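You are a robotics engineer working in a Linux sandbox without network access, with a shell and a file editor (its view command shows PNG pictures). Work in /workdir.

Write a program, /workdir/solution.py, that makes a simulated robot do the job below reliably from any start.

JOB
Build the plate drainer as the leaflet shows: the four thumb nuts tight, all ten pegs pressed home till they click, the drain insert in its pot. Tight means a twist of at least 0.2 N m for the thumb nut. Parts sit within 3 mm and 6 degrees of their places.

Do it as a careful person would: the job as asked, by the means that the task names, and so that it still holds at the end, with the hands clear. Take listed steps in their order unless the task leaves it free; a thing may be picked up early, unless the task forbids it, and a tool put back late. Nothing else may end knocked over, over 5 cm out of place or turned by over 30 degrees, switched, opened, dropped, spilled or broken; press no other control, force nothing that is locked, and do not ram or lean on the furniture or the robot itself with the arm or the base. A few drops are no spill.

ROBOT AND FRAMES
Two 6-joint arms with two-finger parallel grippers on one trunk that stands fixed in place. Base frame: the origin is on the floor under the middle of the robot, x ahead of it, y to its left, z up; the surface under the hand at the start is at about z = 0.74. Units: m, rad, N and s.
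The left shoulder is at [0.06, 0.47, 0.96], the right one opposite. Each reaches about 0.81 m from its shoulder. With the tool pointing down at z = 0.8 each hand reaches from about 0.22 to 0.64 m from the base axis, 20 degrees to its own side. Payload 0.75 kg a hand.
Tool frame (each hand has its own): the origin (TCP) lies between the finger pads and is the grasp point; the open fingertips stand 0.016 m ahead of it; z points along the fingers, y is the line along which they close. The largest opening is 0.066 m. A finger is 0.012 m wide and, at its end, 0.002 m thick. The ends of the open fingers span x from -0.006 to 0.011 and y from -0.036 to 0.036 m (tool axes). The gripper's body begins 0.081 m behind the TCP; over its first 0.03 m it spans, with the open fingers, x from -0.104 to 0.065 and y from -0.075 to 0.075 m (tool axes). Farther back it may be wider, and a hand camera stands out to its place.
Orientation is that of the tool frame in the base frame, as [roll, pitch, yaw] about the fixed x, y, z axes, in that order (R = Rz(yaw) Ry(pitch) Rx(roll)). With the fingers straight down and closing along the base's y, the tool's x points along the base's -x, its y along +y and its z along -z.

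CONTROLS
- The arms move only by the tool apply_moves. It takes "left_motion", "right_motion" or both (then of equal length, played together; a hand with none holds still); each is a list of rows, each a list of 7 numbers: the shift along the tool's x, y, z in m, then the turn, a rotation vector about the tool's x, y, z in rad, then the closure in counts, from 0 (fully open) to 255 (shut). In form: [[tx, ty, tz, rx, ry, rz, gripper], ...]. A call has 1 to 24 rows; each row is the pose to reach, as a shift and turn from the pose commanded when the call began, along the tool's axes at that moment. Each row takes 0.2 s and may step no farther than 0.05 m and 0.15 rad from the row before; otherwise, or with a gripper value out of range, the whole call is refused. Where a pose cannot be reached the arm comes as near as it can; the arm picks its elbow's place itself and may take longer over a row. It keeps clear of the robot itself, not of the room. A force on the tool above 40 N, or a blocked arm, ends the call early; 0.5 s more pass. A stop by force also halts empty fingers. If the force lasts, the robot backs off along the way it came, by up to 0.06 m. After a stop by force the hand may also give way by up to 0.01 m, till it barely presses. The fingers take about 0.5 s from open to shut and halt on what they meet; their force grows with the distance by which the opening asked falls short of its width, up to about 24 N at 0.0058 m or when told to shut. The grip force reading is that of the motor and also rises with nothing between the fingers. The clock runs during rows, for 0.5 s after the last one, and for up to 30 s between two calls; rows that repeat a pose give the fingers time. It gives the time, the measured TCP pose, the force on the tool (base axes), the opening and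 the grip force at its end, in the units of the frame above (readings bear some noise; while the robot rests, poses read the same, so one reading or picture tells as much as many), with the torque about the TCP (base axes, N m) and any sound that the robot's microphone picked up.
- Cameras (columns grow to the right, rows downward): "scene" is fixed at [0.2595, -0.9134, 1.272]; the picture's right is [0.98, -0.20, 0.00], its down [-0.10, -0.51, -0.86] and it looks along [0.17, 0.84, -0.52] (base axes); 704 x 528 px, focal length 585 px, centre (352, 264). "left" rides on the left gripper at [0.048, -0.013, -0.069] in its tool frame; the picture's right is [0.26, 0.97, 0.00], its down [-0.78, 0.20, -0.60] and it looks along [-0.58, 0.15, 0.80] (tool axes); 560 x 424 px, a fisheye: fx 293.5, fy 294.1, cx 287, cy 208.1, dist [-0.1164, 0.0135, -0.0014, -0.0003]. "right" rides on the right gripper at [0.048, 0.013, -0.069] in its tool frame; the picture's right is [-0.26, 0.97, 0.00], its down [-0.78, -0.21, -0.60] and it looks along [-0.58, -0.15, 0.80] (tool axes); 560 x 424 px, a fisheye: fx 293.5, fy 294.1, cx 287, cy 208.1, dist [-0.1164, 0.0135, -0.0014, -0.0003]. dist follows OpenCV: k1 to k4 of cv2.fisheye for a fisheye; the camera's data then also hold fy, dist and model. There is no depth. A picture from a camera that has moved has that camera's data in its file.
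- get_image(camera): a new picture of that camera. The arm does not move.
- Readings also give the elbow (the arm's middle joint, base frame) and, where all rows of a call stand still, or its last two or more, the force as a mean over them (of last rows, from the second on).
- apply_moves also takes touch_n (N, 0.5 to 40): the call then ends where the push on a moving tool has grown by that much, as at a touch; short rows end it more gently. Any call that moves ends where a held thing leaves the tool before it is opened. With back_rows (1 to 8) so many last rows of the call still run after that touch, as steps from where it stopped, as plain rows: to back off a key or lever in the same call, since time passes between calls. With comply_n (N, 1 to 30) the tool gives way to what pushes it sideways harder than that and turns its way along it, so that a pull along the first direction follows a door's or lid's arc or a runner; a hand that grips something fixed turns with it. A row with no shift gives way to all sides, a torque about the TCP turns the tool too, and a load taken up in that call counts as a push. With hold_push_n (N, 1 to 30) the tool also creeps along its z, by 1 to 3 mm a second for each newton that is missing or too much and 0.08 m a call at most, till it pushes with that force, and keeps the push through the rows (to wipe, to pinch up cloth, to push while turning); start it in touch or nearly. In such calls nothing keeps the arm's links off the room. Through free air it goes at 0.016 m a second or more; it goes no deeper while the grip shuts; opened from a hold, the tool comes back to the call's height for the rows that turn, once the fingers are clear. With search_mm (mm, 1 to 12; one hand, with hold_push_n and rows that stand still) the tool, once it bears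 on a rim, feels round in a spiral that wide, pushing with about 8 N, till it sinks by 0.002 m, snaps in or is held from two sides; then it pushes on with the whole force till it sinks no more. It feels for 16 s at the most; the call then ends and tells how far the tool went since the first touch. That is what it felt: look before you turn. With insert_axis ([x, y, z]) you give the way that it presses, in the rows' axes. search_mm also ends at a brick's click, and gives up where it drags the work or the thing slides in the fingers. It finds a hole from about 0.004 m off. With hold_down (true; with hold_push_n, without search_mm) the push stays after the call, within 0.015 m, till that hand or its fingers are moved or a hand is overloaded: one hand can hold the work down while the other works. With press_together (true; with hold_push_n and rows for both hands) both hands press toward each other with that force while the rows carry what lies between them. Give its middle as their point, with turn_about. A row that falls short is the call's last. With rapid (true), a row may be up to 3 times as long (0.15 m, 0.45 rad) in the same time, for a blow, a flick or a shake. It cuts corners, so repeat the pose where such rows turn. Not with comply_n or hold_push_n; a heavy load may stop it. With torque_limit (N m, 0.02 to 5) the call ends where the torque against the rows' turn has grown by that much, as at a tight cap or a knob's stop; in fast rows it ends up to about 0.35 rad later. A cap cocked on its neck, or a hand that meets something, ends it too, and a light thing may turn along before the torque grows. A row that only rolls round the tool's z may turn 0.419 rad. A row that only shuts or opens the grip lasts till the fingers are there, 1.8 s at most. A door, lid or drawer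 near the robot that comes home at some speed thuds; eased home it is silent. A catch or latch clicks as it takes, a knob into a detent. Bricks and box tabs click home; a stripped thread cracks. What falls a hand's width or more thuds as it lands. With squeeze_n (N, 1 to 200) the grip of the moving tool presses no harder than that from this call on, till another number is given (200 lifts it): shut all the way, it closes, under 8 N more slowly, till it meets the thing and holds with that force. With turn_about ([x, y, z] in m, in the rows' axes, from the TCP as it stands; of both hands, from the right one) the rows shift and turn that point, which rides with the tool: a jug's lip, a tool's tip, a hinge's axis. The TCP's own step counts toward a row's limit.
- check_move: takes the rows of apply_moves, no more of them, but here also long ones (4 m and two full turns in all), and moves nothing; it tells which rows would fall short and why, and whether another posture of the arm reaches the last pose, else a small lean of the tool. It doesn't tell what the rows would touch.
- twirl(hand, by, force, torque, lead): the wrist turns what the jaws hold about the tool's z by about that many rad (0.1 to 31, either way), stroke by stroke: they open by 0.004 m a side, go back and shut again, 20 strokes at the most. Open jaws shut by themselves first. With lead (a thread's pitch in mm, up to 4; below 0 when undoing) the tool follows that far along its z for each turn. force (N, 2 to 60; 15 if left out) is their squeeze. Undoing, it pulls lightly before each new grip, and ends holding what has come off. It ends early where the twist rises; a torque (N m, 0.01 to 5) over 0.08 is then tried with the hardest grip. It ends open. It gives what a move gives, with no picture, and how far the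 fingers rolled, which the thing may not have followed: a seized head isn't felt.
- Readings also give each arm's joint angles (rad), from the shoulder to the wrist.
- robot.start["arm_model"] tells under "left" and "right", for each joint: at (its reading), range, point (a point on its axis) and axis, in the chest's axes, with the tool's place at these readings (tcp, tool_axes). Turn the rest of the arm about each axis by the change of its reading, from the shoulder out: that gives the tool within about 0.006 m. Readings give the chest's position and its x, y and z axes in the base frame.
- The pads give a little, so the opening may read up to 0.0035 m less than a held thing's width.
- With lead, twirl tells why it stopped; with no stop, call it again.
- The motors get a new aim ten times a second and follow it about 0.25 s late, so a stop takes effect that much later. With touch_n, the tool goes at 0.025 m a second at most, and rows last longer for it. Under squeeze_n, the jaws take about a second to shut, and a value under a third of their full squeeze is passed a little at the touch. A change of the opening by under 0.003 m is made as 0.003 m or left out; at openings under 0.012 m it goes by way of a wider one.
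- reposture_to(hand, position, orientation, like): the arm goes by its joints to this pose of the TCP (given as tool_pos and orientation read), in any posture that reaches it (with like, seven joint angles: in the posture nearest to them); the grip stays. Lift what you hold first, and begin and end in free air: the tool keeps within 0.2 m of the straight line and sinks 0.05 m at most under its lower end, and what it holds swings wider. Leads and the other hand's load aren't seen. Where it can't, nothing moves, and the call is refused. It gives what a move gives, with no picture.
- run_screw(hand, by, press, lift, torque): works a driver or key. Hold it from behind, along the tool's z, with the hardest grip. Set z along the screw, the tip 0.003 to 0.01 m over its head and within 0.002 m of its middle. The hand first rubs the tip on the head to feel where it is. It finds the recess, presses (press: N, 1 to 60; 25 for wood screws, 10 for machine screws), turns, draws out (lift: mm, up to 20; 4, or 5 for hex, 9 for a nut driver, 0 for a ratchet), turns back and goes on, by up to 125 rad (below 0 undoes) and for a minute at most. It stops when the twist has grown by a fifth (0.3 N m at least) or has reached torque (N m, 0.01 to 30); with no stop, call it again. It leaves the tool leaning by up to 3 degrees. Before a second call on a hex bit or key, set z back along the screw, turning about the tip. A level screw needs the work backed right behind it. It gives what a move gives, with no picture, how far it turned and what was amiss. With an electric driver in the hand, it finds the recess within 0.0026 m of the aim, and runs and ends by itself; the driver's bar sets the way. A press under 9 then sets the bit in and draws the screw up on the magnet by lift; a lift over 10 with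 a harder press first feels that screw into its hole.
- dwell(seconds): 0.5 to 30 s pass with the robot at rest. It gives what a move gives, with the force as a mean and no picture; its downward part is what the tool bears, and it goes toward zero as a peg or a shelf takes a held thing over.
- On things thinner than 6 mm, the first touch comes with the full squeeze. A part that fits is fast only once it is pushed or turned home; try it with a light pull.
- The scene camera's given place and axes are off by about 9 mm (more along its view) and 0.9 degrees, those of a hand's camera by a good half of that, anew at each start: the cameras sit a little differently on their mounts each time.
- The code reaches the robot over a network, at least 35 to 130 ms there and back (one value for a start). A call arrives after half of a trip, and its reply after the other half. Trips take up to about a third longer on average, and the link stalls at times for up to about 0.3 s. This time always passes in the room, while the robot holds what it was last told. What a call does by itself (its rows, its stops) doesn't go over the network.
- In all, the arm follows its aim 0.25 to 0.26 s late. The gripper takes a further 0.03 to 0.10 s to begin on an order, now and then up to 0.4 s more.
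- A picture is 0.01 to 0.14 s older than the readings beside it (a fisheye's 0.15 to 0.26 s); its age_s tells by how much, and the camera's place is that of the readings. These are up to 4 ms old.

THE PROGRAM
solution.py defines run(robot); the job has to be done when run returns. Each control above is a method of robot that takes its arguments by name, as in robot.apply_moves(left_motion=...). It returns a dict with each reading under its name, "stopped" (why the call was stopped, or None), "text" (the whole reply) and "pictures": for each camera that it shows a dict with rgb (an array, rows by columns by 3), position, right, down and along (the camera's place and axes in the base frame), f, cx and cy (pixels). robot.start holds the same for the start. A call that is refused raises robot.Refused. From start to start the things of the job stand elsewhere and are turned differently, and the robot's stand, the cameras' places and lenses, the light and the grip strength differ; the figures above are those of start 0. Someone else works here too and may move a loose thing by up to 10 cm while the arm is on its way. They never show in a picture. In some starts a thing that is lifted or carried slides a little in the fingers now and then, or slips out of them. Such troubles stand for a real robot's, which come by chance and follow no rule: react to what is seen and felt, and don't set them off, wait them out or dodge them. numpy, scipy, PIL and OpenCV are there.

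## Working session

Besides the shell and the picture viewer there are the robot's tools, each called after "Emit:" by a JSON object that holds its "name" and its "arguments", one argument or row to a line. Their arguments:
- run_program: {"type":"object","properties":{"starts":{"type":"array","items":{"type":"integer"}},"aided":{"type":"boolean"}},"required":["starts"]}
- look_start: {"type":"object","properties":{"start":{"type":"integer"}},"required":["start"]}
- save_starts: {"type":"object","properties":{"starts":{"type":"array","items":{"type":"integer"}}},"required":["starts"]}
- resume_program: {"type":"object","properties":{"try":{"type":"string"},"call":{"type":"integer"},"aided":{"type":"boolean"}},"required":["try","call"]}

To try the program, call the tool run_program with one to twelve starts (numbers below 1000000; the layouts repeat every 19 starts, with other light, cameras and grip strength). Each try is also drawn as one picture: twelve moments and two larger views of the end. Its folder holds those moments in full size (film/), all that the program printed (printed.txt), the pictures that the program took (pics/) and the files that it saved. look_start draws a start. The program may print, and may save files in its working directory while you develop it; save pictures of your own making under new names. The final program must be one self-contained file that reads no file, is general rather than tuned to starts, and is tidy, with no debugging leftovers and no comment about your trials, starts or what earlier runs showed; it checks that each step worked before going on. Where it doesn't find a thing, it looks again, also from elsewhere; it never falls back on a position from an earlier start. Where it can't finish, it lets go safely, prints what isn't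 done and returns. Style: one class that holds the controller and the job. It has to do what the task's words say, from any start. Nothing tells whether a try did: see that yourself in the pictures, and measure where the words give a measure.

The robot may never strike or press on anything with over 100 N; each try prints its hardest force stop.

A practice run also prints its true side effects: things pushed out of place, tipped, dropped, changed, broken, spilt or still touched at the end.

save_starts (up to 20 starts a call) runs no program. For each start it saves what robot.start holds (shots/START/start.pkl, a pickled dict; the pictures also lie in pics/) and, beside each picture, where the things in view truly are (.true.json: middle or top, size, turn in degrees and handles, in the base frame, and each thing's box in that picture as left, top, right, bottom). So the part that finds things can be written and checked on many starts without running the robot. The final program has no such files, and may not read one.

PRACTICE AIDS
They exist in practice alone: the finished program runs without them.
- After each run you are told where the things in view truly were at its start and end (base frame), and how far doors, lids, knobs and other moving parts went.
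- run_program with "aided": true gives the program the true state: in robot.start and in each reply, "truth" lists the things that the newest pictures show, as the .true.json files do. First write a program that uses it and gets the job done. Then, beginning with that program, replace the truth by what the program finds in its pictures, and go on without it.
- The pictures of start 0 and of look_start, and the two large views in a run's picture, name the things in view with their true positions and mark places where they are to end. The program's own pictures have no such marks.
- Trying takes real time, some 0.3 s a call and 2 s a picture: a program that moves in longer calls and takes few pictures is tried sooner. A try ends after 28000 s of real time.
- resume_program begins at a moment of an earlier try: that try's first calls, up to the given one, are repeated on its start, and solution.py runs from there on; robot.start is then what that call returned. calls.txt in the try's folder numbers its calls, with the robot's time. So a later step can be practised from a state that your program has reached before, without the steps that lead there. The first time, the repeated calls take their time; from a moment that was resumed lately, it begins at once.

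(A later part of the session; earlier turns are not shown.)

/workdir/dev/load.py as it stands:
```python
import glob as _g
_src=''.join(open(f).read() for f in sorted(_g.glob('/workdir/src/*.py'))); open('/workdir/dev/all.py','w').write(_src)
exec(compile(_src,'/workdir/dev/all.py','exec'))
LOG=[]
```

```bash
cd /workdir && cat src/e_plan.py; cat dev/off.py; cat py
```

```text
# ---------------------------------------------------------------- planning

GRID = 0.002
GRID_X, GRID_Y = np.meshgrid(np.arange(0, 1, GRID), np.arange(-0.8, 0.8, GRID), indexing="ij")
FINGERS = np.vstack([skin([part], 0.003 if part.look else 0.009) for part in finger_shape(1e-6)])
BODY = skin([piece(block(0.169, 0.15, 0.03, (-0.0195, 0, -0.096))),
             piece(block(0.14, 0.09, 0.06, (0.03, 0, -0.135))),
             piece(block(0.09, 0.09, 0.12, (0, 0, -0.18)))], 0.015)

# Per kind: width between the pads, height of the grip on the part, how far out on the
# fingers it may lie, tilts of the hand (below zero the camera is low), shifts along a bar.
HOLDS = {
    "bearer": (0.026, 0.002, (0.010, 0.013), (0, 0.26, -0.26, 0.52, -0.52, -0.75), (0, 0.02, -0.02)),
    "rail": (0.028, 0.002, (0.009, 0.013), (0, 0.26, -0.26, 0.52, -0.52, -0.75), (0, 0.025, -0.025)),
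    "nut": (0.0256, 0.002, (0.0105, 0.013), (0, 0.26, -0.26, 0.52, -0.52, 0.8, -0.8, 1.1, -1.1), (0,)),
    "peg": (0.0116, 0.031, (0.003, 0.013), (0, 0.26, -0.26, -0.52, -0.7, -0.87), (0,)),
    "pot": (0.056, 0.028, (0.0,), (0, 0.26, -0.26, 0.52, -0.52, -0.75), (0,)),
    "insert": (0.015, 0.042, (0.008, 0.013), (0, 0.26, -0.26, 0.52, -0.52, -0.75, -0.95), (0,)),
}

# Per kind: the lean from which it falls back upright, and the level patch that it needs.
FOOTING = {"bearer": (0.87, 0.14, 0.038), "rail": (0.87, 0.25, 0.04), "nut": (0.8, 0.022, 0.022),
           "peg": (0.0, 0.11, 0.025), "pot": (0.3, 0.07, 0.07), "insert": (0.3, 0.062, 0.062)}


def cells(points):
    return (np.clip((points[..., 0] / GRID + 0.5).astype(int), 0, GRID_X.shape[0] - 1),
            np.clip(((points[..., 1] + 0.8) / GRID + 0.5).astype(int), 0, GRID_X.shape[1] - 1))


def disc(radius):
    return cv2.getStructuringElement(cv2.MORPH_ELLIPSE, (2 * round(radius / GRID) + 1,) * 2)


def relief(ground, things):
    """The height of everything on the table, as it is and with margins round it."""
    heights = ground.copy()
    for thing in things:
        points = carry(thing.pose, SKINS[thing.kind])
        np.maximum.at(heights, cells(points), points[:, 2])
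    heights = cv2.morphologyEx(heights, cv2.MORPH_CLOSE, np.ones((3, 3)))
    return Record(heights=heights, tight=cv2.dilate(heights, disc(0.002)),
                  easy=cv2.dilate(heights, disc(0.006)), wide=cv2.dilate(heights, disc(0.016)))


def clearance(heights, poses, points):
    """For each pose, how high its lowest point stays over the relief."""
    world = points @ poses[:, :3, :3].transpose(0, 2, 1) + poses[:, None, :3, 3]
    return (world[..., 2] - heights[cells(world)]).min(1)


def fingers(opening):
    return FINGERS + np.outer(np.sign(FINGERS[:, 1]), (0, opening / 2, 0))


def wrist_strain(stretch, uprightness):
    """The cost of a long reach and of a leaning hand."""
    cost = (np.maximum(stretch - 0.53, 0) / 0.035) ** 2 + 3 * (1 - uprightness)
    return np.where((stretch < 0.586) & (stretch > 0.15) & (uprightness > 0.55), cost, np.inf)


def strain(arm, poses):
    """The cost of holding each tool pose; infinite where it is out of reach."""
    joints, stretch = backward(inverse(arm.root) @ poses)
    _, shoulder, elbow, forearm, wrist, roll = (joints - arm.offsets).T
    cost = (wrist_strain(stretch, -poses[:, 2, 2]) + (np.maximum(0.6 - wrist, 0) / 0.25) ** 2
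            + 0.5 * forearm ** 2 + 0.03 * roll ** 2)
    return np.where((shoulder < 1.15) & (elbow < 2.9) & (np.abs(forearm) < 2) & (wrist > 0.25)
                    & (wrist < 2.05) & (np.abs(roll) < 2.8), cost, np.inf)


def cheapest(arm, poses, opening, land, extra=0.0):
    """The cost and the index of the best tool pose that is in reach and touches nothing."""
    cost = strain(arm, poses) + extra
    points = fingers(opening)
    best = (np.inf, 0)
    for index in np.argsort(cost):
        if not cost[index] < best[0]:
            break
        pose = poses[index:index + 1]
        if clearance(land.wide, pose, BODY)[0] > 0.008 and clearance(land.tight, pose, points)[0] > 0.0015:
            best = min(best, (cost[index] + 1.5 * (clearance(land.easy, pose, points)[0] < 0.001), index))
    return best


def grips(kind):
    """The tool poses, in a part's frame, in which the hand may hold it."""
    width, height, depths, tilts, shifts = HOLDS[kind]
    sides = [(0, width, height)] + [(roll, 0.017, 0.006) for roll in (np.pi / 2, -np.pi / 2) if kind not in ROUND]
    for (roll, width, height), tilt, depth, along, spare in product(sides, tilts, depths, shifts, (0.018, 0.01)):
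        twirls = kind == "nut" and tilt == 0
        tool = (spin(x=roll) @ shift(along, 0, height) @ spin(y=tilt) @ frame(axes=DOWN)
                @ shift(0 if twirls else -0.004, 0, -depth))
        yield Record(tool=tool, width=width, opening=min(width + spare, 0.066), family=(roll, tilt),
                     seats=twirls or (kind != "nut" and roll == 0),
                     cost=(depth > depths[0]) * 0.7 + (spare < 0.018) * 0.7 + abs(along) * 25 + (tilt > 0) * 0.3)


def turnings(kind):
    """The turns about a part's own axis that leave it the same."""
    return np.array([spin(z=yaw) for yaw in np.arange(0, 6.28, np.pi / 12 if kind in ROUND else np.pi)])


GRIPS = {kind: list(grips(kind)) for kind in HOLDS}
TURNINGS = {kind: turnings(kind) for kind in HOLDS}


def ways(arms, kind, pose, land, choice, askew=False):
    """For each arm and each family of the chosen grips, the cheapest way to hold a part at a pose.

    Askew, the hand may also come at it leaning sideways: the pads turn the part as they shut.
    """
    slack = np.array([0, 0.14, -0.14, 0.28, -0.28] if askew and kind in ("bearer", "rail", "nut") else [0])
    leans = np.array([shift(z=0.01) @ spin(x=angle) @ shift(z=-0.01) for angle in slack])
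    turned = TURNINGS[kind]
    best = {}
    for arm in arms:
        for grip in choice(arm):
            key = (arm.name, grip.family)
            if key in best and best[key].cost <= grip.cost + best[key].strain:
                continue
            tools = ((turned @ grip.tool)[:, None] @ leans).reshape(-1, 4, 4)
            cost, index = cheapest(arm, pose @ tools, grip.opening, land, np.tile(8 * np.abs(slack), len(turned)))
            if cost + grip.cost < (best[key].cost if key in best else np.inf):
                best[key] = Record(arm=arm, grip=grip, tool=tools[index], cost=cost + grip.cost,
                                   strain=strain(arm, pose @ tools[index:index + 1])[0],
                                   held=inverse(turned[index // len(slack)] @ grip.tool))
    return sorted(best.values(), key=lambda way: way.cost)


def endings(arms, kind, goal, land):
    """Per arm, the grips with which a part can be seated at a goal, each with the cost of that added."""
    found = {arm.name: [] for arm in arms}
    for arm, grip in product(arms, GRIPS[kind]):
        if grip.seats:
            tools = goal @ TURNINGS[kind] @ grip.tool
            cost = cheapest(arm, tools, grip.width + 0.008, land)[0]
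            if cost < np.inf:
                found[arm.name].append(Record(**{**vars(grip), "cost": grip.cost + 1.5 * cost}))
    return {name: sorted(some, key=lambda grip: grip.cost) for name, some in found.items()}


def route(arm, goal, land, points):
    """A way to a tool pose, straight in the joints and lifted as far as the relief asks."""
    start, end = backward(inverse(arm.root) @ np.array([arm.pose, goal]))[0]
    trial = forward(np.linspace(start, end, 12))
    rows = sum(max(size(step[:3]) / 0.04, size(step[3:]) / 0.13) for step in map(gap, trial, trial[1:]))
    count = int(rows) + 1
    poses = arm.root @ forward(np.linspace(start, end, 3 * count + 1))
    need = poses[:, 2, 3] + np.maximum(0.018 - clearance(land.wide, poses, points), 0)
    need = maximum_filter1d(need, 5)
    poses[:, 2, 3] = np.minimum(np.maximum.accumulate(need), np.maximum.accumulate(need[::-1])[::-1])
    for pose in poses:
        wrist = pose[:3, 3] - HAND * pose[:3, 2] - arm.root[:3, 3]
        room = np.sqrt(max(0.597 ** 2 - wrist[2] ** 2, 0.01))
        pose[:2, 3] -= wrist[:2] * max(1 - room / size(wrist[:2]), 0)
    return [*poses[::3], goal]


def level_spots(land, allowed, length, width, yaw):
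    """Well spread places where a patch of this size lies level: x, y, height, and how cramped each is."""
    heights = np.where(allowed, land.heights, 9.0).astype(np.float32)[::2, ::2]
    span = int(np.hypot(length, width) / (4 * GRID)) + 1
    patch = disc(length / 4) if length == width else (box_kernel(length, width, yaw, 2 * GRID, span) > 0.5)
    top, bottom = (extreme(heights, patch.astype(np.uint8)) for extreme in (cv2.dilate, cv2.erode))
    level = (top - bottom < 0.0025) & (top < TABLE + 0.045)
    margin = np.minimum(cv2.distanceTransform(level.astype(np.uint8), cv2.DIST_L2, 3) * 2 * GRID, 0.05)
    blocks = margin[:245, :399].reshape(35, 7, 57, 7).transpose(0, 2, 1, 3).reshape(35, 57, 49)
    rows, columns = np.nonzero(blocks.max(-1) > 0)
    inner = blocks.argmax(-1)[rows, columns]
    i, j = 7 * rows + inner // 7, 7 * columns + inner % 7
    return np.c_[GRID_X[2 * i, 2 * j], GRID_Y[2 * i, 2 * j], top[i, j], 3 * (1 - margin[i, j] / 0.05) ** 2]


def rough_strain(arm, spots, tools):
    """For each spot and each tool pose relative to it, the part of the strain that needs no joints."""
    wrists = tools[:, :3, 3] - HAND * tools[:, :3, 2] - arm.root[:3, 3]
    return wrist_strain(size(spots[:, None, :3] + wrists), -tools[:, 2, 2])


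def attitudes(thing):
    """How a part may be put down: its axes when let go and once it has settled, and a cost."""
    axes, axis = thing.pose[:3, :3], thing.pose[:3, 2]
    tilt = np.arccos(np.clip(axis[2], -1, 1))
    righting = unit(np.cross(axis, UP))
    upright = rot(righting * tilt) @ axes
    limit = FOOTING[thing.kind][0]
    found = [(rot(righting * (tilt - left)) @ axes, upright, 5 * left)
             for left in (0, limit / 2, limit) if limit > 0 and left < tilt + 0.01]
    return found + [(axes, axes, 0.0)] * bool(tilt > limit)


def staging(arms, thing, takes, ends, land, allowed):
    """Ways to put a part down elsewhere, the most promising first.

    They are ranked by how well the grips that are to follow could then take it.
    """
    kind, plans = thing.kind, []
    for axes, settled, handicap in attitudes(thing):
        lying = lean(settled) > 0.1
        length, width = FOOTING[kind][1:] if not (lying and kind == "insert") else (0.13, 0.06)
        axis = settled[:, 2] if lying and kind in ROUND else settled[:, 0]
        follow = {arm.name: [grip for grip in ends[arm.name] if grip.opening > grip.width + 0.012 or kind == "pot"]
                  for arm in arms}
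        if lying and kind in ("nut", "bearer", "rail"):
            follow = {arm.name: [grip for grip in GRIPS[kind] if grip.cost < 0.5 and not grip.seats
                                 and abs(grip.family[1]) < 0.9] for arm in arms}
            handicap += 12
        spots = None
        for yaw in np.arange(0, 6.28, np.pi / 8):
            if spots is None or length > width:
                spots = level_spots(land, allowed, length, width, heading(axis) + yaw)
            released, rested = (resting(kind, (0, 0), rot(UP * yaw) @ some, 0) for some in (axes, settled))
            put = np.array([rough_strain(take.arm, spots, (released @ inverse(take.held))[None])[:, 0] + take.cost
                            for take in takes])
            then = np.full(len(spots), 30.0)
            for arm in arms:
                families = {grip.family: grip for grip in follow[arm.name][::-1]}
                for grip in families.values():
                    tools = rested @ TURNINGS[kind][::2 if kind in ROUND else 1] @ grip.tool
                    tools = tools[np.abs(tools[:, 2, 1]) < 0.3]
                    if len(tools):
                        then = np.minimum(then, rough_strain(arm, spots, tools).min(1) + grip.cost)
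            total = put + then + handicap + spots[:, 3] + 3 * size(spots[:, :2] - thing.pose[:2, 3])
            for index in np.argsort(total, None)[:150]:
                take, spot = np.unravel_index(index, total.shape)
                if total[take, spot] < np.inf:
                    there = shift(*spots[spot, :3])
                    plans.append(Record(rank=total[take, spot], take=takes[take], released=there @ released,
                                        rested=there @ rested, direct=handicap < 12,
                                        cost=total[take, spot] - put[take, spot] - then[spot] + takes[take].cost))
    return sorted(plans, key=lambda plan: plan.rank)
"""offline planner test with a teleporting world"""
import sys,glob,pickle,time
sys.path.insert(0,'/workdir/dev')
exec(open('/workdir/dev/load.py').read())
LOG=[]
np.set_printoptions(precision=3,suppress=True,linewidth=200)
import multiprocessing as mp
def desc(arm,tool):
    q,s=backward(inverse(arm.root)@tool); return '%s s%.3f t%d'%(arm.name[0].upper(),s[0],np.degrees(lean(tool)))
class Off(DrainerJob):
    def read(s,r): pass
    def pick(s,thing,way):
        s.out.append('  pick %s %s l%d %s a%.2f c%.1f'%(thing.kind,thing.pose[:2,3],np.degrees(lean(thing.pose)),desc(way.arm,thing.pose@way.tool),way.grip.family[1],way.cost)); a=way.arm; a.held,a.hold,a.in_hand=thing,way.grip,way.held; s.n+=1; return True
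    def put_down(s,arm,rel,rest):
        s.out[-1]+=' -> put %s l%d/%d %s'%(rest[:3,3],np.degrees(lean(rel)),np.degrees(lean(rest)),desc(arm,rel@inverse(arm.in_hand))); arm.held.pose=rest; arm.held=None
    def fit_in(s,arm,seat,ends):
        goal=s.base.pose@seat.pose; tools=goal@TURNINGS[seat.kind]@inverse(arm.in_hand); c,i=cheapest(arm,tools,arm.hold.width+.008,s.land(arm.held))
        s.out[-1]+=' => %s %s c%.1f'%(seat.name,desc(arm,tools[i]),c); arm.held.pose=goal; arm.held.seat=seat; arm.held=None; return True
    def find_again(s,t): raise LookupError('no plan for %s at %s'%(t.kind,t.pose[:3,3]))
    def cross(s,*a): raise StopIteration
    def drag(s,goal):
        try: DrainerJob.drag(s,goal)
        except StopIteration: pass
        s.out.append('  drag %s -> %s'%(s.base.pose[:2,3],goal[:2,3])); s.shift_base(goal)
def job(run):
    global discover,table_bounds
    cv2.setNumThreads(1); t0=time.time(); K=pickle.load(open(f'/workdir/dev/cache/K{run}.pkl','rb'))
    j=Off(Record(start=None)); j.out=[]; j.n=0; j.base=K[0]; j.base.seat=None
    K=[k for k in K if k.kind!='board' or abs(k.pose[1,3])>.15]
    discover=lambda kind,*a:[k for k in K if k.kind==kind]; table_bounds=lambda *a:pickle.load(open(f'/workdir/dev/cache/T{run}.pkl','rb'))
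    j.take_stock([]); err=''
    try:
        j.bring_base()
        while j.open_seats: j.install(j.open_seats[0]); j.open_seats.pop(0)
    except LookupError as e: err=' FAIL '+str(e)
    open(f'/workdir/v/off{run[9:]}.txt','w').write('\n'.join(j.out)+'\n')
    return '%s(%d) picks %d %ds%s'%(run[9:],int(run[9:])%19,j.n,time.time()-t0,err)
if __name__=='__main__':
    R=sorted(p.split('/K')[-1][:-4] for p in glob.glob('/workdir/dev/cache/K*.pkl')); R=[r for r in R if len(sys.argv)<2 or r[9:] in sys.argv[1:]]
    with mp.Pool(2) as p:
        for o in p.imap(job,R): print(o,flush=True)
#!/bin/bash
cd /workdir; PYTHONPATH=$PYTHONPATH:/workdir/dev OMP_NUM_THREADS=1 OPENBLAS_NUM_THREADS=1 exec python3 "$@"
```

```bash
cd /workdir && cat src/f_job.py
```

```text
# ---------------------------------------------------------------- the job

# The left hand's poses for the survey: x, y, z, yaw and tilt in degrees. The right mirrors them.
SURVEY = [(0.27, 0.15, 1.03, 0, 0), (0.40, 0.15, 1.00, 0, 0), (0.50, 0.15, 0.92, -20, 15),
          (0.42, 0.15, 0.90, -75, 25), (0.42, 0.19, 0.93, -140, 10), (0.42, 0.36, 0.97, -70, 10),
          (0.56, 0.40, 1.00, 0, 10), (0.56, 0.30, 0.98, 60, 0), (0.47, 0.15, 0.93, 80, -15),
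          (0.47, 0.17, 0.93, 130, -28), (0.36, 0.30, 0.93, 20, 0), (0.42, 0.42, 1.02, 0, 0),
          (0.28, 0.40, 1.03, 0, 0)]
COUNTS = {"pot": 1, "peg": 10, "nut": 4, "rail": 2, "bearer": 2, "insert": 1, "board": 2}

# How far each joint stays from its aim while its angle falls, rests or rises, and its stiffness.
LAG = np.array([[2.6, 8.0, 14.0, 3.0, 5.0, 3.8], [0, 5.8, 5.5, 0, 0.5, 0],
                [-2.6, 3.5, -2.5, -3.0, -4.0, -3.8]]) / 1000
SAG = np.array([0.07, 0.035, 0.0])
STIFFNESS = np.array([100.0, 250.0, 230.0, 40.0, 130.0, 10.0])
DEAD = np.array([1.0, 1.2, 2.0, 3.0, 3.0, 3.0]) / 1000
ROLL_LIMIT = 2.85


def seats():
    """Where each part goes on the base, in the leaflet's order, and how deep it sinks to get there."""
    def seat(name, kind, u, v, z, depth, yaw=0.0):
        return Record(name=name, kind=kind, pose=shift(u, v, z) @ spin(z=yaw), depth=depth)

    (left, far), (right, near) = STUDS[0], STUDS[3]
    middle, rows = (left + right) / 2, (("far", far), ("near", near))
    sides = (("right", right), ("left", left))
    return ([seat(f"{side} bearer", "bearer", u, 0, 0.014, 0.042, np.pi / 2) for side, u in sides]
            + [seat(f"{row} rail", "rail", middle, v, 0.031, 0.026) for row, v in rows]
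            + [seat(f"{row} {side} nut", "nut", u, v, 0.047, 0.008) for side, u in sides for row, v in rows]
            + [seat(f"peg {number} of the {row} row", "peg", middle + u, v, 0.0685, 0.014)
               for row, v in rows for number, u in enumerate(PEG_HOLES, 1)]
            + [seat("pot", "pot", RING, 0, 0.046, 0.011), seat("insert", "insert", RING, 0, 0.059, 0.077)])


def raised(pose, height):
    return shift(z=height) @ pose


def between(start, goals, step, turn):
    """Evenly spaced poses along straight lines through the goals."""
    path = []
    for goal in goals:
        whole = gap(start, goal)
        count = int(max(size(whole[:3]) / step, size(whole[3:]) / turn)) + 1
        path += [nudged(start, whole * (index + 1) / count) for index in range(count)]
        start = goal
    return path


def outside_base(pose, points):
    """How far points lie outside the footprint of a base that stands at a pose."""
    return (np.abs(carry(inverse(pose), points)[..., :2]) - (0.1675, 0.085)).max(-1)


class DrainerJob:
    """Controls both arms and builds the drainer."""

    def __init__(self, robot):
        self.robot = robot
        self.arms = [Record(name=name, side=side, shoulder=shift(0.06, side * 0.47, 0.96),
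                            root=shift(0.06, side * 0.47, 0.96), offsets=np.zeros(6), mount=None,
                            learned=np.zeros((3, 6)), opening=0.066, held=None)
                     for name, side in (("left", 1), ("right", -1))]
        self.things, self.open_seats = [], seats()
        self.base = self.edge = self.ground = self.allowed = None
        self.heard = ""
        self.read(robot.start)

    # ------------------------------------------------------------ moving

    def read(self, reply):
        self.heard += str(reply.get("heard", ""))
        for arm in self.arms:
            axes = Rotation.from_euler("xyz", reply[arm.name + "_orientation"]).as_matrix()
            arm.reading = frame(reply[arm.name + "_tool_pos"], axes)
            arm.joints = backward(inverse(arm.shoulder) @ arm.reading)[0][0]
            arm.pose = arm.root @ forward(arm.joints + arm.offsets)[0]
            arm.width = reply[arm.name + "_grip_width"]
            arm.twist = -np.dot(reply[arm.name + "_ft_torque"], arm.pose[:3, 2])
            if arm.held:
                arm.held.pose = arm.pose @ arm.in_hand
        return reply

    def reposture(self, arm, pose):
        """Goes to a pose by the joints, after which the commanded pose is known exactly."""
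        joints = backward(inverse(arm.root) @ pose)[0][0] - arm.offsets
        arm.command = arm.shoulder @ forward(joints - self.lag(arm, joints, np.ones(6, int)))[0]
        self.read(self.robot.reposture_to(
            hand=arm.name, position=arm.command[:3, 3].tolist(),
            orientation=Rotation.from_matrix(arm.command[:3, :3]).as_euler("xyz").tolist()))

    def play(self, rows, **options):
        """Plays rows of six numbers per arm. Tells whether they all ran."""
        motions = {}
        for arm, steps in rows:
            counts = round(255 * (1 - arm.opening / 0.066))
            motions[arm.name + "_motion"] = [[*map(float, step), counts] for step in steps]
        reply = self.read(self.robot.apply_moves(**motions, **options))
        done = not reply["stopped"] and "short by" not in reply["text"]
        for arm, steps in rows:
            arm.command = arm.command @ twist(steps[-1]) if done else arm.reading
        return done

    def send(self, plans):
        """Takes each arm through its commanded poses, in as many calls as that needs."""
        paths = [(arm, between(arm.command, commands, 0.049, 0.148)) for arm, commands in plans]
        count = max(len(path) for _, path in paths)
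        paths = [(arm, path + path[-1:] * (count - len(path))) for arm, path in paths]
        return all(self.play([(arm, [gap(np.eye(4), inverse(arm.command) @ pose)
                                     for pose in path[first:first + 20]]) for arm, path in paths])
                   for first in range(0, count, 20))

    @staticmethod
    def lag(arm, joints, way):
        """How far the joints will stay from their aims, each falling (0), resting (1) or rising (2)."""
        reach = UPPER_ARM * np.sin(joints[1] + CROOK) + FOREARM * np.sin(joints[1] + joints[2])
        lag = (LAG + arm.learned)[way, np.arange(6)]
        lag[1] += SAG[way[1]] * reach
        return lag

    def steer(self, arm, poses, push=0.0):
        """The commands that make a soft arm pass through true poses and end with a downward push."""
        passed, arm.way, aims = arm.joints, np.ones(6, int), []
        for joints in backward(inverse(arm.root) @ np.array(poses))[0] - arm.offsets:
            moved = np.abs(joints - passed) > DEAD
            arm.way = np.where(moved, np.where(joints > passed, 2, 0), arm.way)
            passed = np.where(moved, joints, passed)
            aims.append(joints - self.lag(arm, joints, arm.way))
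        if push:
            pressed = arm.held.pose if arm.held else arm.pose
            point = carry(inverse(arm.pose), pressed[:3, 3])
            heights = (forward(joints + np.r_[np.zeros((1, 6)), np.eye(6)] * 1e-5) @ np.r_[point, 1])[:, 2]
            aims[-1] = aims[-1] - push * (heights[1:] - heights[0]) / 1e-5 / STIFFNESS
        return list(arm.shoulder @ forward(aims))

    def move(self, arm, goals, step=0.041, push=0.0, wait=1, free=True):
        """Moves the tool along straight lines. In free air, the lag that is left is learned."""
        commands = self.steer(arm, between(arm.pose, goals, step, 0.135), push)
        done = self.send([(arm, commands + commands[-1:] * wait)])
        if done and free and wait:
            aim = backward(inverse(arm.shoulder) @ arm.command)[0][0]
            error = np.clip(arm.joints - aim - self.lag(arm, arm.joints, arm.way), -0.01, 0.01)
            arm.learned[arm.way, np.arange(6)] += 0.25 * error * (arm.way != 1)
            arm.learned[1] = (arm.learned[0] + arm.learned[2]) / 2
        return done

    def move_both(self, paths):
        plans = [(arm, self.steer(arm, path)) for arm, path in zip(self.arms, paths)]
        return self.send([(arm, commands + commands[-1:]) for arm, commands in plans])

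    def settle(self, arm, goal, within):
        """Moves to a pose in free air, and corrects what is left over."""
        for _ in range(3):
            done = self.move(arm, [goal])
            if not done or size(arm.pose[:2, 3] - goal[:2, 3]) < within:
                break
        return done

    def grip(self, arm, opening):
        """Sets the fingers, with the arm at ease where it is."""
        arm.opening = min(opening, 0.066)
        return self.send([(arm, self.steer(arm, [arm.pose]))]) and self.fingers_there(arm)

    def fingers_there(self, arm):
        if arm.opening and abs(arm.width - arm.opening) > 0.004:
            return self.play([(arm, [np.zeros(6)])])
        return True

    def land(self, without=None):
        return relief(self.ground, [thing for thing in self.things if thing is not without])

    def travel(self, arm, goal):
        """Goes to a tool pose over everything on the way, once the other arm has made room."""
        other = self.arms[arm is self.arms[0]]
        if size(other.pose[:2, 3] - other.root[:2, 3]) > 0.3:
            self.park(other)
        return self.cross(arm, goal)

    def cross(self, arm, goal):
        points = [BODY, fingers(max(arm.width, arm.opening))[::3]]
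        if arm.held:
            points.append(carry(arm.in_hand, SKINS[arm.held.kind][::5]))
        return self.move(arm, route(arm, goal, self.land(arm.held), np.vstack(points)), step=0.044)

    def park(self, arm):
        self.cross(arm, frame((0.29, arm.side * 0.42, 1.02), pointing(0)))

    # ------------------------------------------------------------ seeing

    def picture(self, arm):
        picture = self.robot.get_image(camera=arm.name)["pictures"][arm.name]
        rgb = cv2.GaussianBlur(picture["rgb"].astype(np.float32), (0, 0), 0.7)
        lens = {key: picture[key] for key in ("f", "fy", "cx", "cy", "dist")}
        rows, columns = np.indices(rgb.shape[:2])
        inside = np.hypot(columns - lens["cx"], rows - lens["cy"]) < 0.945 * lens["f"]
        blank = np.where(np.pad(inside[2:-2, 2:-2], 2), -9, 9).astype(np.float32)
        given = frame(picture["position"], squared([picture[key] for key in ("right", "down", "along")]))
        return Record(arm=arm, lens=lens, rgb=rgb, blank=blank, given=given, reading=arm.reading, width=arm.width)

    @staticmethod
    def register(view):
        """Works out where a view's camera truly was, and what the fingers hide in it."""
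        arm = view.arm
        view.joints = backward(inverse(arm.shoulder) @ view.given @ inverse(arm.given_mount))[0][0]
        view.camera = arm.root @ forward(view.joints + arm.offsets)[0] @ arm.mount
        view.hand = view.blank.copy()
        for part in finger_shape(view.width):
            paint(view.hand, view.lens, inverse(arm.mount), part, 9, 3)
        view.cover = view.hand
        return view

    def look(self, arm):
        return self.register(self.picture(arm))

    def survey(self):
        """Pictures of the whole table from both hands."""
        def pose(arm, x, y, z, yaw, tilt):
            return frame((x, arm.side * y, z), pointing(arm.side * np.radians(yaw), np.radians(tilt)))

        for arm in self.arms[::-1]:
            self.reposture(arm, pose(arm, *SURVEY[0]))
        views = []
        for stop in SURVEY:
            self.move_both([between(arm.pose, [pose(arm, *stop)], 0.04, 0.135) for arm in self.arms])
            views += [self.picture(arm) for arm in self.arms]
        return views

    def calibrate(self, views):
        """Finds the base, and the errors of both arms and their cameras from how they see it."""
        for arm in self.arms:
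            own = [view for view in views if view.arm is arm]
            given = np.mean([inverse(view.reading) @ view.given for view in own], 0)
            arm.given_mount = frame(given[:3, 3], squared(given[:3, :3].T))
            arm.fingers = find_fingers(own, arm.given_mount).pose
            arm.mount = inverse(arm.fingers) @ arm.given_mount
        base = None
        for doubt, reaches, enough in (([0.015] * 3 + [0.05] * 3, (20, 12, 6, 4), 0.68),
                                       ([0.004] * 3 + [0.015] * 3, (10, 6, 4), 0.6)):
            sightings = []
            for view in map(self.register, views):
                if abs(view.reading[1, 3]) < 0.38:
                    guess = base if base is not None else spot_base(
                        view, frame((0.52, 0, TABLE), rot(-UP * np.pi / 2)), 0.14, 0.4)
                    result = guess is not None and fit(SHAPES["base"], guess, [view], doubt, reaches)
                    if result and result.score > enough and result.count > 120:
                        sightings.append((view, result))
            if any(sum(view.arm is arm for view, _ in sightings) < 3 for arm in self.arms):
                raise LookupError("the drainer's base was not found")
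            base = self.adjust(sightings)
        for view in views:
            self.register(view)
        self.base = Record(kind="base", pose=base, seat=None)

    def adjust(self, sightings):
        """Fits joint offsets, camera mounts and shoulder places so that all sightings of the base agree."""
        middle = np.median([result.pose for _, result in sightings], 0)
        start = frame((*middle[:2, 3], TABLE), rot(UP * heading(middle[:, 0])))
        doubt = np.r_[0.02, 0.012, 0.015, 0.05, 0.04, 0.05, [0.006] * 3, [0.008] * 3, [0.003] * 6]
        weights = []
        for view, result in sightings:
            swing = lever(result.pose[:3, 3] - view.camera[:3, 3]) * ([0.0004] * 3 + [0.0015] * 3)
            weights.append(np.linalg.cholesky(np.linalg.inv(np.linalg.inv(result.info) + swing @ swing.T)).T)

        def misfit(values):
            base, misses = nudged(start, np.r_[values[36:38], 0, 0, 0, values[38]]), []
            for arm, own in zip(self.arms, values[:36].reshape(2, 18)):
                arm.offsets, arm.root = own[:6], arm.shoulder @ twist(own[12:])
                arm.mount = inverse(twist(own[6:12])) @ arm.given_mount
                misses += [own / doubt, gap(twist(own[6:12]), arm.fingers) / [7e-4, 7e-4, 1e-3, 3e-3, 4e-3, 3e-3]]
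            tools = forward([view.joints + view.arm.offsets for view, _ in sightings])
            for (view, result), tool, weight in zip(sightings, tools, weights):
                camera = view.arm.root @ tool @ view.arm.mount
                misses.append(weight @ gap(result.pose, view.camera @ inverse(camera) @ base))
            return np.concatenate(misses)

        values = np.concatenate([np.r_[arm.offsets, gap(np.eye(4), arm.fingers), np.zeros(6)]
                                 for arm in self.arms] + [np.zeros(3)])
        for loss in ("soft_l1", "cauchy"):
            values = least_squares(misfit, values, x_scale=0.01, loss=loss, f_scale=1.5, ftol=1e-4).x
        misfit(values)
        return nudged(start, np.r_[values[36:38], 0, 0, 0, values[38]])

    def take_stock(self, views):
        """Finds the parts, and maps the table with what stands fixed on and about it."""
        self.things = [self.base]
        for kind, count in COUNTS.items():
            self.things += discover(kind, count, views, self.things)
        pegs = [thing.pose[:3, 3] for thing in self.of_kind("peg")]
        middle = np.median(pegs, 0)[1] + 0.305 if pegs else 0.0
        self.edge, slope, foot = table_bounds(views, middle)
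        ahead, aside = GRID_X - self.edge, GRID_Y - middle
        leaflet = np.clip(1.9 * (GRID_X - foot - slope * GRID_Y + 0.003), 0, 0.26) * (np.abs(aside) < 0.225)
        basket = 0.15 * ((ahead > 0.265) & (aside < -0.49))
        stand = 0.1 * (GRID_X < 0.195)
        holders = np.zeros(GRID_X.shape)
        for x, y, _ in pegs:
            holders[(np.abs(GRID_X - x) < 0.013) & (np.abs(GRID_Y - y) < 0.024)] = 0.034
        self.ground = TABLE + np.maximum.reduce([leaflet, basket, stand, holders])
        self.allowed = (ahead > 0.015) & (ahead < 0.45) & (np.abs(aside) < 0.58) & (self.ground == TABLE)

    def of_kind(self, kind):
        return [thing for thing in self.things if thing.kind == kind]

    def sight(self, thing, view, doubt, reaches=(10, 6, 4)):
        """Fits a known thing anew in a view."""
        cover_up(view, [other for other in self.things if other is not thing and other.kind != "board"])
        return fit(SHAPES[thing.kind], thing.pose, [view], doubt, reaches)

    def sight_base(self, view):
        """The base's pose as this view has it. What lies on the base is moved along with it."""
        result = self.sight(self.base, view, [0.003, 0.003, 0.001, 0.004, 0.004, 0.02], (14, 8, 4))
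        if result.score < 0.5:
            view.cover = view.hand
            guess = spot_base(view, self.base.pose, 0.11, 0.4)
            if guess is None:
                return None
            result = fit(SHAPES["base"], guess, [view], [0.01, 0.01, 0.002, 0.01, 0.01, 0.05], (24, 12, 6, 4))
            if result.score < 0.5:
                return None
        self.shift_base(frame((*result.pose[:2, 3], TABLE), rot(UP * heading(result.pose[:, 0]))))
        return result.pose

    def shift_base(self, pose):
        old = self.base.pose
        for thing in self.things:
            if outside_base(old, thing.pose[:3, 3]) < 0 and all(thing is not arm.held for arm in self.arms):
                thing.pose = pose @ inverse(old) @ thing.pose

    def sight_loose(self, thing, view):
        """Checks that a loose part lies where it was, and refines its pose."""
        tilt = 0.015 if lean(thing.pose) < 0.03 else 0.06
        result = self.sight(thing, view, [0.003, 0.003, 0.0015, tilt, tilt, 0.04], (14, 8, 4))
        found = result.score > 0.38 and result.count > 20
        if found:
            thing.pose = result.pose
        return found

    def sight_held(self, arm, view):
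        """Refines where the held part lies in the hand. Tells whether it was seen there."""
        own = Record(lens=view.lens, rgb=view.rgb, cover=view.hand, camera=arm.mount)
        parts, doubt = SHAPES[arm.held.kind], [0.002, 0.0007, 0.002, 0.02, 0.06, 0.02]
        best = None
        for x, z, pitch in [(0, 0, 0)] + list(product((-0.004, 0.004), (0, 0.006), (-0.12, 0.12))):
            guess = shift(x, 0, z) @ spin(y=pitch) @ arm.in_hand
            result = fit(parts, guess, [own], doubt, (16, 8, 4), about=np.array([0.003, 0, 0.008]))
            if best is None or result.score > best.score + 0.03:
                best = result
            if best.score > 0.6:
                break
        if best.score > 0.3:
            arm.in_hand = best.pose
            arm.held.pose = arm.pose @ arm.in_hand
        return best.score > 0.3

    def look_round(self, place):
        """Pictures of a place from three sides."""
        arm = min(self.arms, key=lambda arm: size(place[:2] - arm.root[:2, 3]))
        outward = place[:2] - arm.root[:2, 3]
        over = arm.root[:2, 3] + unit(outward) * np.clip(size(outward), 0.25, 0.57)
        land, views = self.land(), []
        arm.opening = 0.066
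        for turn in (-1.5, 0, 1.5):
            poses = np.array([frame((*over, z), pointing(heading(outward) + turn, 0.2, heading(outward)))
                              for z in (0.9, 0.94, 0.98, 1.02)])
            clear = clearance(land.wide, poses, np.r_[BODY, fingers(0.066)]) > 0.03
            self.travel(arm, poses[np.argmax(clear) if clear.any() else -1])
            views.append(self.look(arm))
        return views

    def search(self, kind, last_seen):
        """Looks for a part of a kind that is not accounted for: where it last was, then everywhere."""
        places = [np.array([self.edge + ahead, y]) for ahead in (0.1, 0.27) for y in (-0.45, -0.15, 0.15, 0.45)]
        views = []
        for place in [last_seen[:2]] + sorted(places, key=lambda place: size(place - last_seen[:2])):
            views = views[-6:] + self.look_round(place)
            found = discover(kind, 1, views, self.things)
            if found:
                self.things += found
                return
        raise LookupError(f"a {kind} was not found")

    def find_again(self, thing):
        self.things = [other for other in self.things if other is not thing]
        self.search(thing.kind, thing.pose[:3, 3])

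    # ------------------------------------------------------------ handling

    def holding(self, arm):
        """Whether the fingers still hold their part. If they don't, it is looked for."""
        if arm.width > arm.hold.width - 0.0055:
            return True
        thing, arm.held = arm.held, None
        self.grip(arm, 0.03)
        self.find_again(thing)
        return False

    def pick(self, thing, way):
        """Takes a part up and sees how it lies in the hand."""
        arm = way.arm
        arm.opening = 0.066 if thing.kind != "peg" else 0.05
        self.travel(arm, raised(thing.pose @ way.tool, 0.042))
        if not self.sight_loose(thing, self.look(arm)):
            self.find_again(thing)
            return False
        tool = thing.pose @ way.tool
        arm.opening = way.grip.opening
        self.settle(arm, raised(tool, 0.03), 0.0015)
        if not (self.move(arm, [tool], step=0.012, free=False) and self.grip(arm, 0)
                and abs(arm.width - way.grip.width + 0.0015) < 0.0045):
            self.let_go(arm, way.grip.opening)
            self.find_again(thing)
            return False
        slip = carry(inverse(arm.pose), tool[:3, 3]) * [1, 0, 1]
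        arm.held, arm.hold, arm.in_hand = thing, way.grip, shift(*slip) @ way.held
        self.move(arm, [raised(arm.pose, 0.04 if thing.kind == "peg" else 0.025)], step=0.008, free=False)
        return self.holding(arm)

    def let_go(self, arm, opening):
        """Opens the fingers and draws them back."""
        arm.held = None
        self.grip(arm, opening)
        back = arm.pose @ shift(z=-0.015)
        self.move(arm, [back, raised(back, 0.03)], step=0.015)

    def put_down(self, arm, released, rested):
        """Sets the held part down at a pose, and sees how it has come to rest."""
        thing = arm.held
        tool = released @ inverse(arm.in_hand)
        self.travel(arm, raised(tool, 0.025))
        if not self.holding(arm):
            return
        self.sight_held(arm, self.look(arm))
        pose = resting(thing.kind, released[:3, 3], tool[:3, :3] @ arm.in_hand[:3, :3],
                       underside(thing.kind, released))
        self.move(arm, [pose @ inverse(arm.in_hand)], step=0.008, free=False)
        thing.pose = frame((*thing.pose[:2, 3], rested[2, 3]), rested[:3, :3])
        self.let_go(arm, arm.hold.width + 0.016)
        if not self.sight_loose(thing, self.look(arm)):
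            self.find_again(thing)

    def best_staging(self, thing, takes, ends, keep_out=False):
        """The best of the promising ways to put a part down that pass a full check."""
        land, passed = self.land(thing), []
        for plan in staging(self.arms, thing, takes, ends, land, self.allowed & ~np.bool_(keep_out))[:1500]:
            take = plan.take
            if any(size(plan.rested[:3, 3] - other.rested[:3, 3]) < 0.01 and other.total < np.inf for other in passed):
                continue
            plan.total = plan.cost + cheapest(take.arm, plan.released @ inverse(take.held)[None],
                                              take.grip.width + 0.016, land)[0]
            if plan.total < np.inf:
                then = ways(self.arms, thing.kind, plan.rested, land, lambda arm: ends[arm.name], True)
                plan.total += then[0].cost if then else 30 if plan.direct else 0
                passed.append(plan)
                if len(passed) == 8:
                    break
        return min(passed, key=lambda plan: plan.total, default=None)

    def restage(self, thing, ends, keep_out=False):
        """Moves a part to a better place, and rights it as far as one grip allows."""
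        takes = ways(self.arms, thing.kind, thing.pose, self.land(), lambda arm: GRIPS[thing.kind], True)
        plan = self.best_staging(thing, takes, ends, keep_out) if takes else None
        if plan is None:
            self.find_again(thing)
        elif self.pick(thing, plan.take):
            self.put_down(plan.take.arm, plan.released, plan.rested)

    def set_aside(self, arm, ends):
        """Puts the held part down where it can be taken afresh."""
        take = Record(arm=arm, grip=arm.hold, held=arm.in_hand, cost=0.0)
        plan = self.best_staging(arm.held, [take], ends)
        if plan is None:
            raise LookupError(f"no room to put a {arm.held.kind} down")
        self.put_down(arm, plan.released, plan.rested)

    # ------------------------------------------------------------ drawing the base near

    def work_place(self):
        """Where the base is in reach of both upright hands: at the table's edge, between the boards."""
        boards = np.vstack([carry(board.pose, SKINS["board"][::7]) for board in self.of_kind("board")] + [UP * 9 + 9])
        poses = [frame((max(self.edge + 0.09, 0.38), y, TABLE), rot(-UP * np.pi / 2))
                 for y in np.arange(-0.06, 0.06, 0.002)]
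        return max(poses, key=lambda pose: min(outside_base(pose, boards).min(), 0.008)
                   - 0.2 * abs(pose[1, 3] + 0.015))

    def bring_base(self):
        """Clears the way, and slides the base to the work place."""
        goal = self.work_place()
        for _ in range(16):
            miss = gap(self.base.pose, goal)
            if size(miss[:2]) < 0.008 and abs(miss[5]) < 0.05:
                return
            path = [self.base.pose] + between(self.base.pose, [goal], 0.02, 0.04)
            blocking = [thing for thing in self.things if thing.kind in HOLDS and min(
                outside_base(pose, carry(thing.pose, SKINS[thing.kind][::5])).min() for pose in path) < 0.006]
            if not blocking:
                self.drag(goal)
                continue
            grid = np.dstack([GRID_X, GRID_Y, GRID_X])
            sweep = np.min([outside_base(pose, grid) for pose in path], 0) < 0.02
            seat = next(seat for seat in self.open_seats if seat.kind == blocking[0].kind)
            self.restage(blocking[0], endings(self.arms, seat.kind, goal @ seat.pose, relief(self.ground, [])), sweep)
        raise LookupError("the base could not be drawn near")

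    def drag(self, goal):
        """Slides the base by its near rim, with one hand toward each end."""
        land, holds = self.land(), []
        for arm in self.arms:
            tools = np.array([shift(-arm.side * u, -0.083, 0.0105) @ spin(z=end) @ spin(y=tilt) @ frame(axes=DOWN)
                              @ shift(-0.004, 0, -0.0145)
                              for u in np.arange(0.085, 0.14, 0.01) for end in (0, np.pi)
                              for tilt in (0, 0.15, -0.15, 0.3, -0.3, -0.45)])
            cost, index = cheapest(arm, self.base.pose @ tools, 0.018, land, strain(arm, goal @ tools))
            if cost == np.inf:
                raise LookupError("the base's rim is out of reach")
            holds.append(tools[index])
        for arm, hold in zip(self.arms, holds):
            arm.opening = 0.05
            self.cross(arm, raised(self.base.pose @ hold, 0.05))
        for arm, hold in zip(self.arms, holds):
            expected = self.base.pose
            seen = self.sight_base(self.look(arm))
            if seen is None or size(gap(expected, seen)[:2]) > 0.012:
                self.let_go_both()
                return self.find_base()
            arm.opening = 0.02
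            self.settle(arm, raised(seen @ hold, 0.02), 0.002)
            self.move(arm, [seen @ hold], step=0.008, free=False)
        for arm in self.arms:
            self.grip(arm, 0)
        path = between(self.base.pose, [goal], 0.012, 0.03)
        self.move_both([[pose @ inverse(self.base.pose) @ arm.pose for pose in path] for arm in self.arms])
        self.shift_base(goal)
        self.let_go_both()
        return self.find_base()

    def let_go_both(self):
        for arm in self.arms:
            self.grip(arm, max(arm.opening, 0.02))
        self.move_both([between(arm.pose, [raised(arm.pose, 0.07)], 0.02, 0.1) for arm in self.arms])

    def find_base(self):
        if all(self.sight_base(self.look(arm)) is None for arm in self.arms):
            if all(self.sight_base(view) is None for view in self.look_round(self.base.pose[:3, 3])):
                raise LookupError("the base was lost from sight")
```

```bash
cd /workdir && cat src/g_fit.py
```

```text
    # ------------------------------------------------------------ fitting parts

    def aim(self, seat, view):
        """A seat's pose as a view has it, from the part that receives the new one."""
        base = self.sight_base(view)
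        if base is None:
            return None
        goal = base @ seat.pose
        hosts = [thing for thing in self.of_kind({"peg": "rail", "insert": "pot"}.get(seat.kind)) if thing.seat]
        if hosts:
            host = min(hosts, key=lambda thing: size(thing.pose[:3, 3] - goal[:3, 3]))
            guess = Record(kind=host.kind, pose=base @ host.seat.pose)
            cover_up(view, [thing for thing in self.things if thing is not host and thing.kind != "board"])
            result = fit(SHAPES[host.kind], guess.pose, [view], [0.001, 0.001, 0.0007, 0.01, 0.005, 0.005], (8, 4))
            if result.score > 0.4:
                goal = result.pose @ inverse(host.seat.pose) @ seat.pose
        return goal

    def tool_for(self, arm, goal, near):
        """The tool pose, nearest to a given one, that puts the held part at a goal."""
        kind, part = arm.held.kind, near @ arm.in_hand
        if kind == "nut":
            axes = rot(np.cross(near[:3, 2], -UP)) @ near[:3, :3]
            return frame(goal[:3, 3] - axes @ arm.in_hand[:3, 3], axes)
        if kind in ROUND:
            axes = Rotation.align_vectors([goal[:3, 2]], [part[:3, 2]])[0].as_matrix() @ part[:3, :3]
            return frame(goal[:3, 3], axes) @ inverse(arm.in_hand)
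        return goal @ spin(z=np.pi * (goal[:3, 0] @ part[:3, 0] < 0)) @ inverse(arm.in_hand)

    def feel_round(self, arm, inner, outer):
        """Circles the part over its seat in a widening spiral, by the wrist alone."""
        angles = np.arange(1, 13) * 2 * np.pi / 5.6
        radii = np.linspace(inner, outer, 12) / size(arm.in_hand[:3, 3] + UP * HAND)
        centre = arm.command
        self.send([(arm, [centre @ shift(z=-HAND) @ spin(r * np.cos(a), r * np.sin(a)) @ shift(z=HAND)
                          for r, a in zip(radii, angles)] + [centre])])

    def enter(self, arm, seat, tool):
        """Lowers the held part onto its seat and feels for the way in. Tells whether it went in."""
        mouth = raised(tool, seat.depth)
        self.move(arm, [raised(mouth, 0.002), raised(mouth, -0.005)], step=0.004, free=False)
        for inner, outer in ((0.001, 0.003), (0.003, 0.006), (0, 0)):
            if arm.pose[2, 3] < mouth[2, 3] - (0.0018 if seat.kind == "nut" else 0.0028):
                return True
            if outer:
                self.feel_round(arm, inner, outer)
                self.send([(arm, [raised(arm.command, -0.001)] * 2)])
        return False

    def sink(self, arm, tool, within=0.0025):
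        """Slides a part that has found its way in down to its seat. Tells whether it got there."""
        for _ in range(4):
            down = frame((*arm.pose[:2, 3], tool[2, 3] - 0.002), tool[:3, :3])
            self.move(arm, [down], step=0.005, free=False)
            if arm.pose[2, 3] < tool[2, 3] + within:
                return True
            self.feel_round(arm, 0.001, 0.003)
        return arm.pose[2, 3] < tool[2, 3] + within

    def roll(self, arm, angle, step=0.41, lead=0.0, **options):
        count = int(abs(angle) / step) + 1
        return self.play([(arm, np.outer(np.arange(1, count + 1) / count, [0, 0, lead * angle, 0, 0, angle]))],
                         **options)

    def screw(self, arm, tool):
        """Runs the held nut down its stud, stroke by stroke, and tightens it."""
        arm.held = None
        for _ in range(12):
            if not self.roll(arm, ROLL_LIMIT - arm.joints[5], lead=0.00015, torque_limit=0.25):
                return True
            self.grip(arm, 0.036)
            self.roll(arm, -ROLL_LIMIT - arm.joints[5])
            self.grip(arm, 0)
        return False

    def press(self, arm, tool):
        """Pushes the held peg down ever harder till it clicks."""
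        self.heard = ""
        self.sink_to = tool
        for push in (5, 10, 15, 20, 25):
            down = frame((*arm.pose[:2, 3], min(arm.pose[2, 3] - 0.002, tool[2, 3])), arm.pose[:3, :3])
            self.move(arm, [down], step=0.004, push=push, wait=2, free=False)
            if "click" in self.heard:
                return True
        return False

    def fit_in(self, arm, seat, ends):
        """Brings the held part to its seat and makes it fast there."""
        thing, kind = arm.held, seat.kind
        goal = self.base.pose @ seat.pose
        tools = goal @ TURNINGS[kind] @ inverse(arm.in_hand)
        cost, index = cheapest(arm, tools, arm.hold.width + 0.008, self.land(thing))
        if cost == np.inf:
            return self.set_aside(arm, ends)
        tool = self.tool_for(arm, goal, tools[index])
        self.travel(arm, raised(tool, seat.depth + 0.008))
        for _ in range(8):
            if not self.holding(arm):
                return None
            view = self.look(arm)
            goal = self.aim(seat, view) if self.sight_held(arm, view) else None
            if goal is None:
                break
            tool = self.tool_for(arm, goal, tool)
            miss = gap(arm.pose, tool)
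            if size(miss[:2]) < 0.005 and size(miss[3:]) < 0.07 and self.enter(arm, seat, tool):
                if {"nut": self.screw, "peg": self.press}.get(kind, self.sink)(arm, tool):
                    thing.pose = goal @ inverse(seat.pose) @ seat.pose
                    self.let_go(arm, arm.hold.width + 0.012)
                    self.reposture(arm, arm.pose)
                    return self.confirm(arm, thing, seat)
            self.move(arm, [raised(arm.pose, tool[2, 3] + seat.depth + 0.008 - arm.pose[2, 3]),
                            raised(tool, seat.depth + 0.008)], step=0.008, free=False)
        return self.holding(arm) and self.set_aside(arm, ends)

    def confirm(self, arm, thing, seat):
        """Sees that a part that has been let go sits in its place."""
        view = self.look(arm)
        goal = self.aim(seat, view)
        if goal is not None:
            thing.pose = goal
            result = self.sight(thing, view, [0.002, 0.002, 0.002, 0.03, 0.03, 0.02], (10, 6, 4))
            if result.score > 0.35 and size(result.pose[:3, 3] - goal[:3, 3]) < 0.003:
                thing.pose, thing.seat = self.base.pose @ seat.pose, seat
                return True
        return self.find_again(thing)

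    def install(self, seat):
        """Fills one seat, with whichever part of its kind is handiest."""
        kind = seat.kind
        for _ in range(8):
            loose = [thing for thing in self.of_kind(kind) if not thing.seat]
            if not loose:
                self.search(kind, self.base.pose[:3, 3])
                continue
            land = self.land()
            ends = endings(self.arms, kind, self.base.pose @ seat.pose, land)
            loose.sort(key=lambda thing: size(thing.pose[:2, 3] - self.base.pose[:2, 3]))
            options = [(way, thing) for thing in loose[:4]
                       for way in ways(self.arms, kind, thing.pose, land, lambda arm: ends[arm.name], True)[:1]]
            if options:
                way, thing = min(options, key=lambda option: option[0].cost)
                if self.pick(thing, way) and self.fit_in(way.arm, seat, ends):
                    return
            else:
                self.restage(min(loose, key=lambda thing: lean(thing.pose)), ends)
        raise LookupError(f"the {seat.name} could not be fitted")

    def prepare(self):
        views = self.survey()
        self.calibrate(views)
        self.read(self.robot.dwell(seconds=0.5))
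        self.take_stock(views)

    def run(self):
        try:
            self.prepare()
            self.bring_base()
            while self.open_seats:
                self.install(self.open_seats[0])
                self.open_seats.pop(0)
        except (LookupError, self.robot.Refused) as trouble:
            print(f"Stopped: {trouble}. Not done:", ", ".join(seat.name for seat in self.open_seats))
        for arm in self.arms:
            self.park(arm)


def run(robot):
    DrainerJob(robot).run()
```

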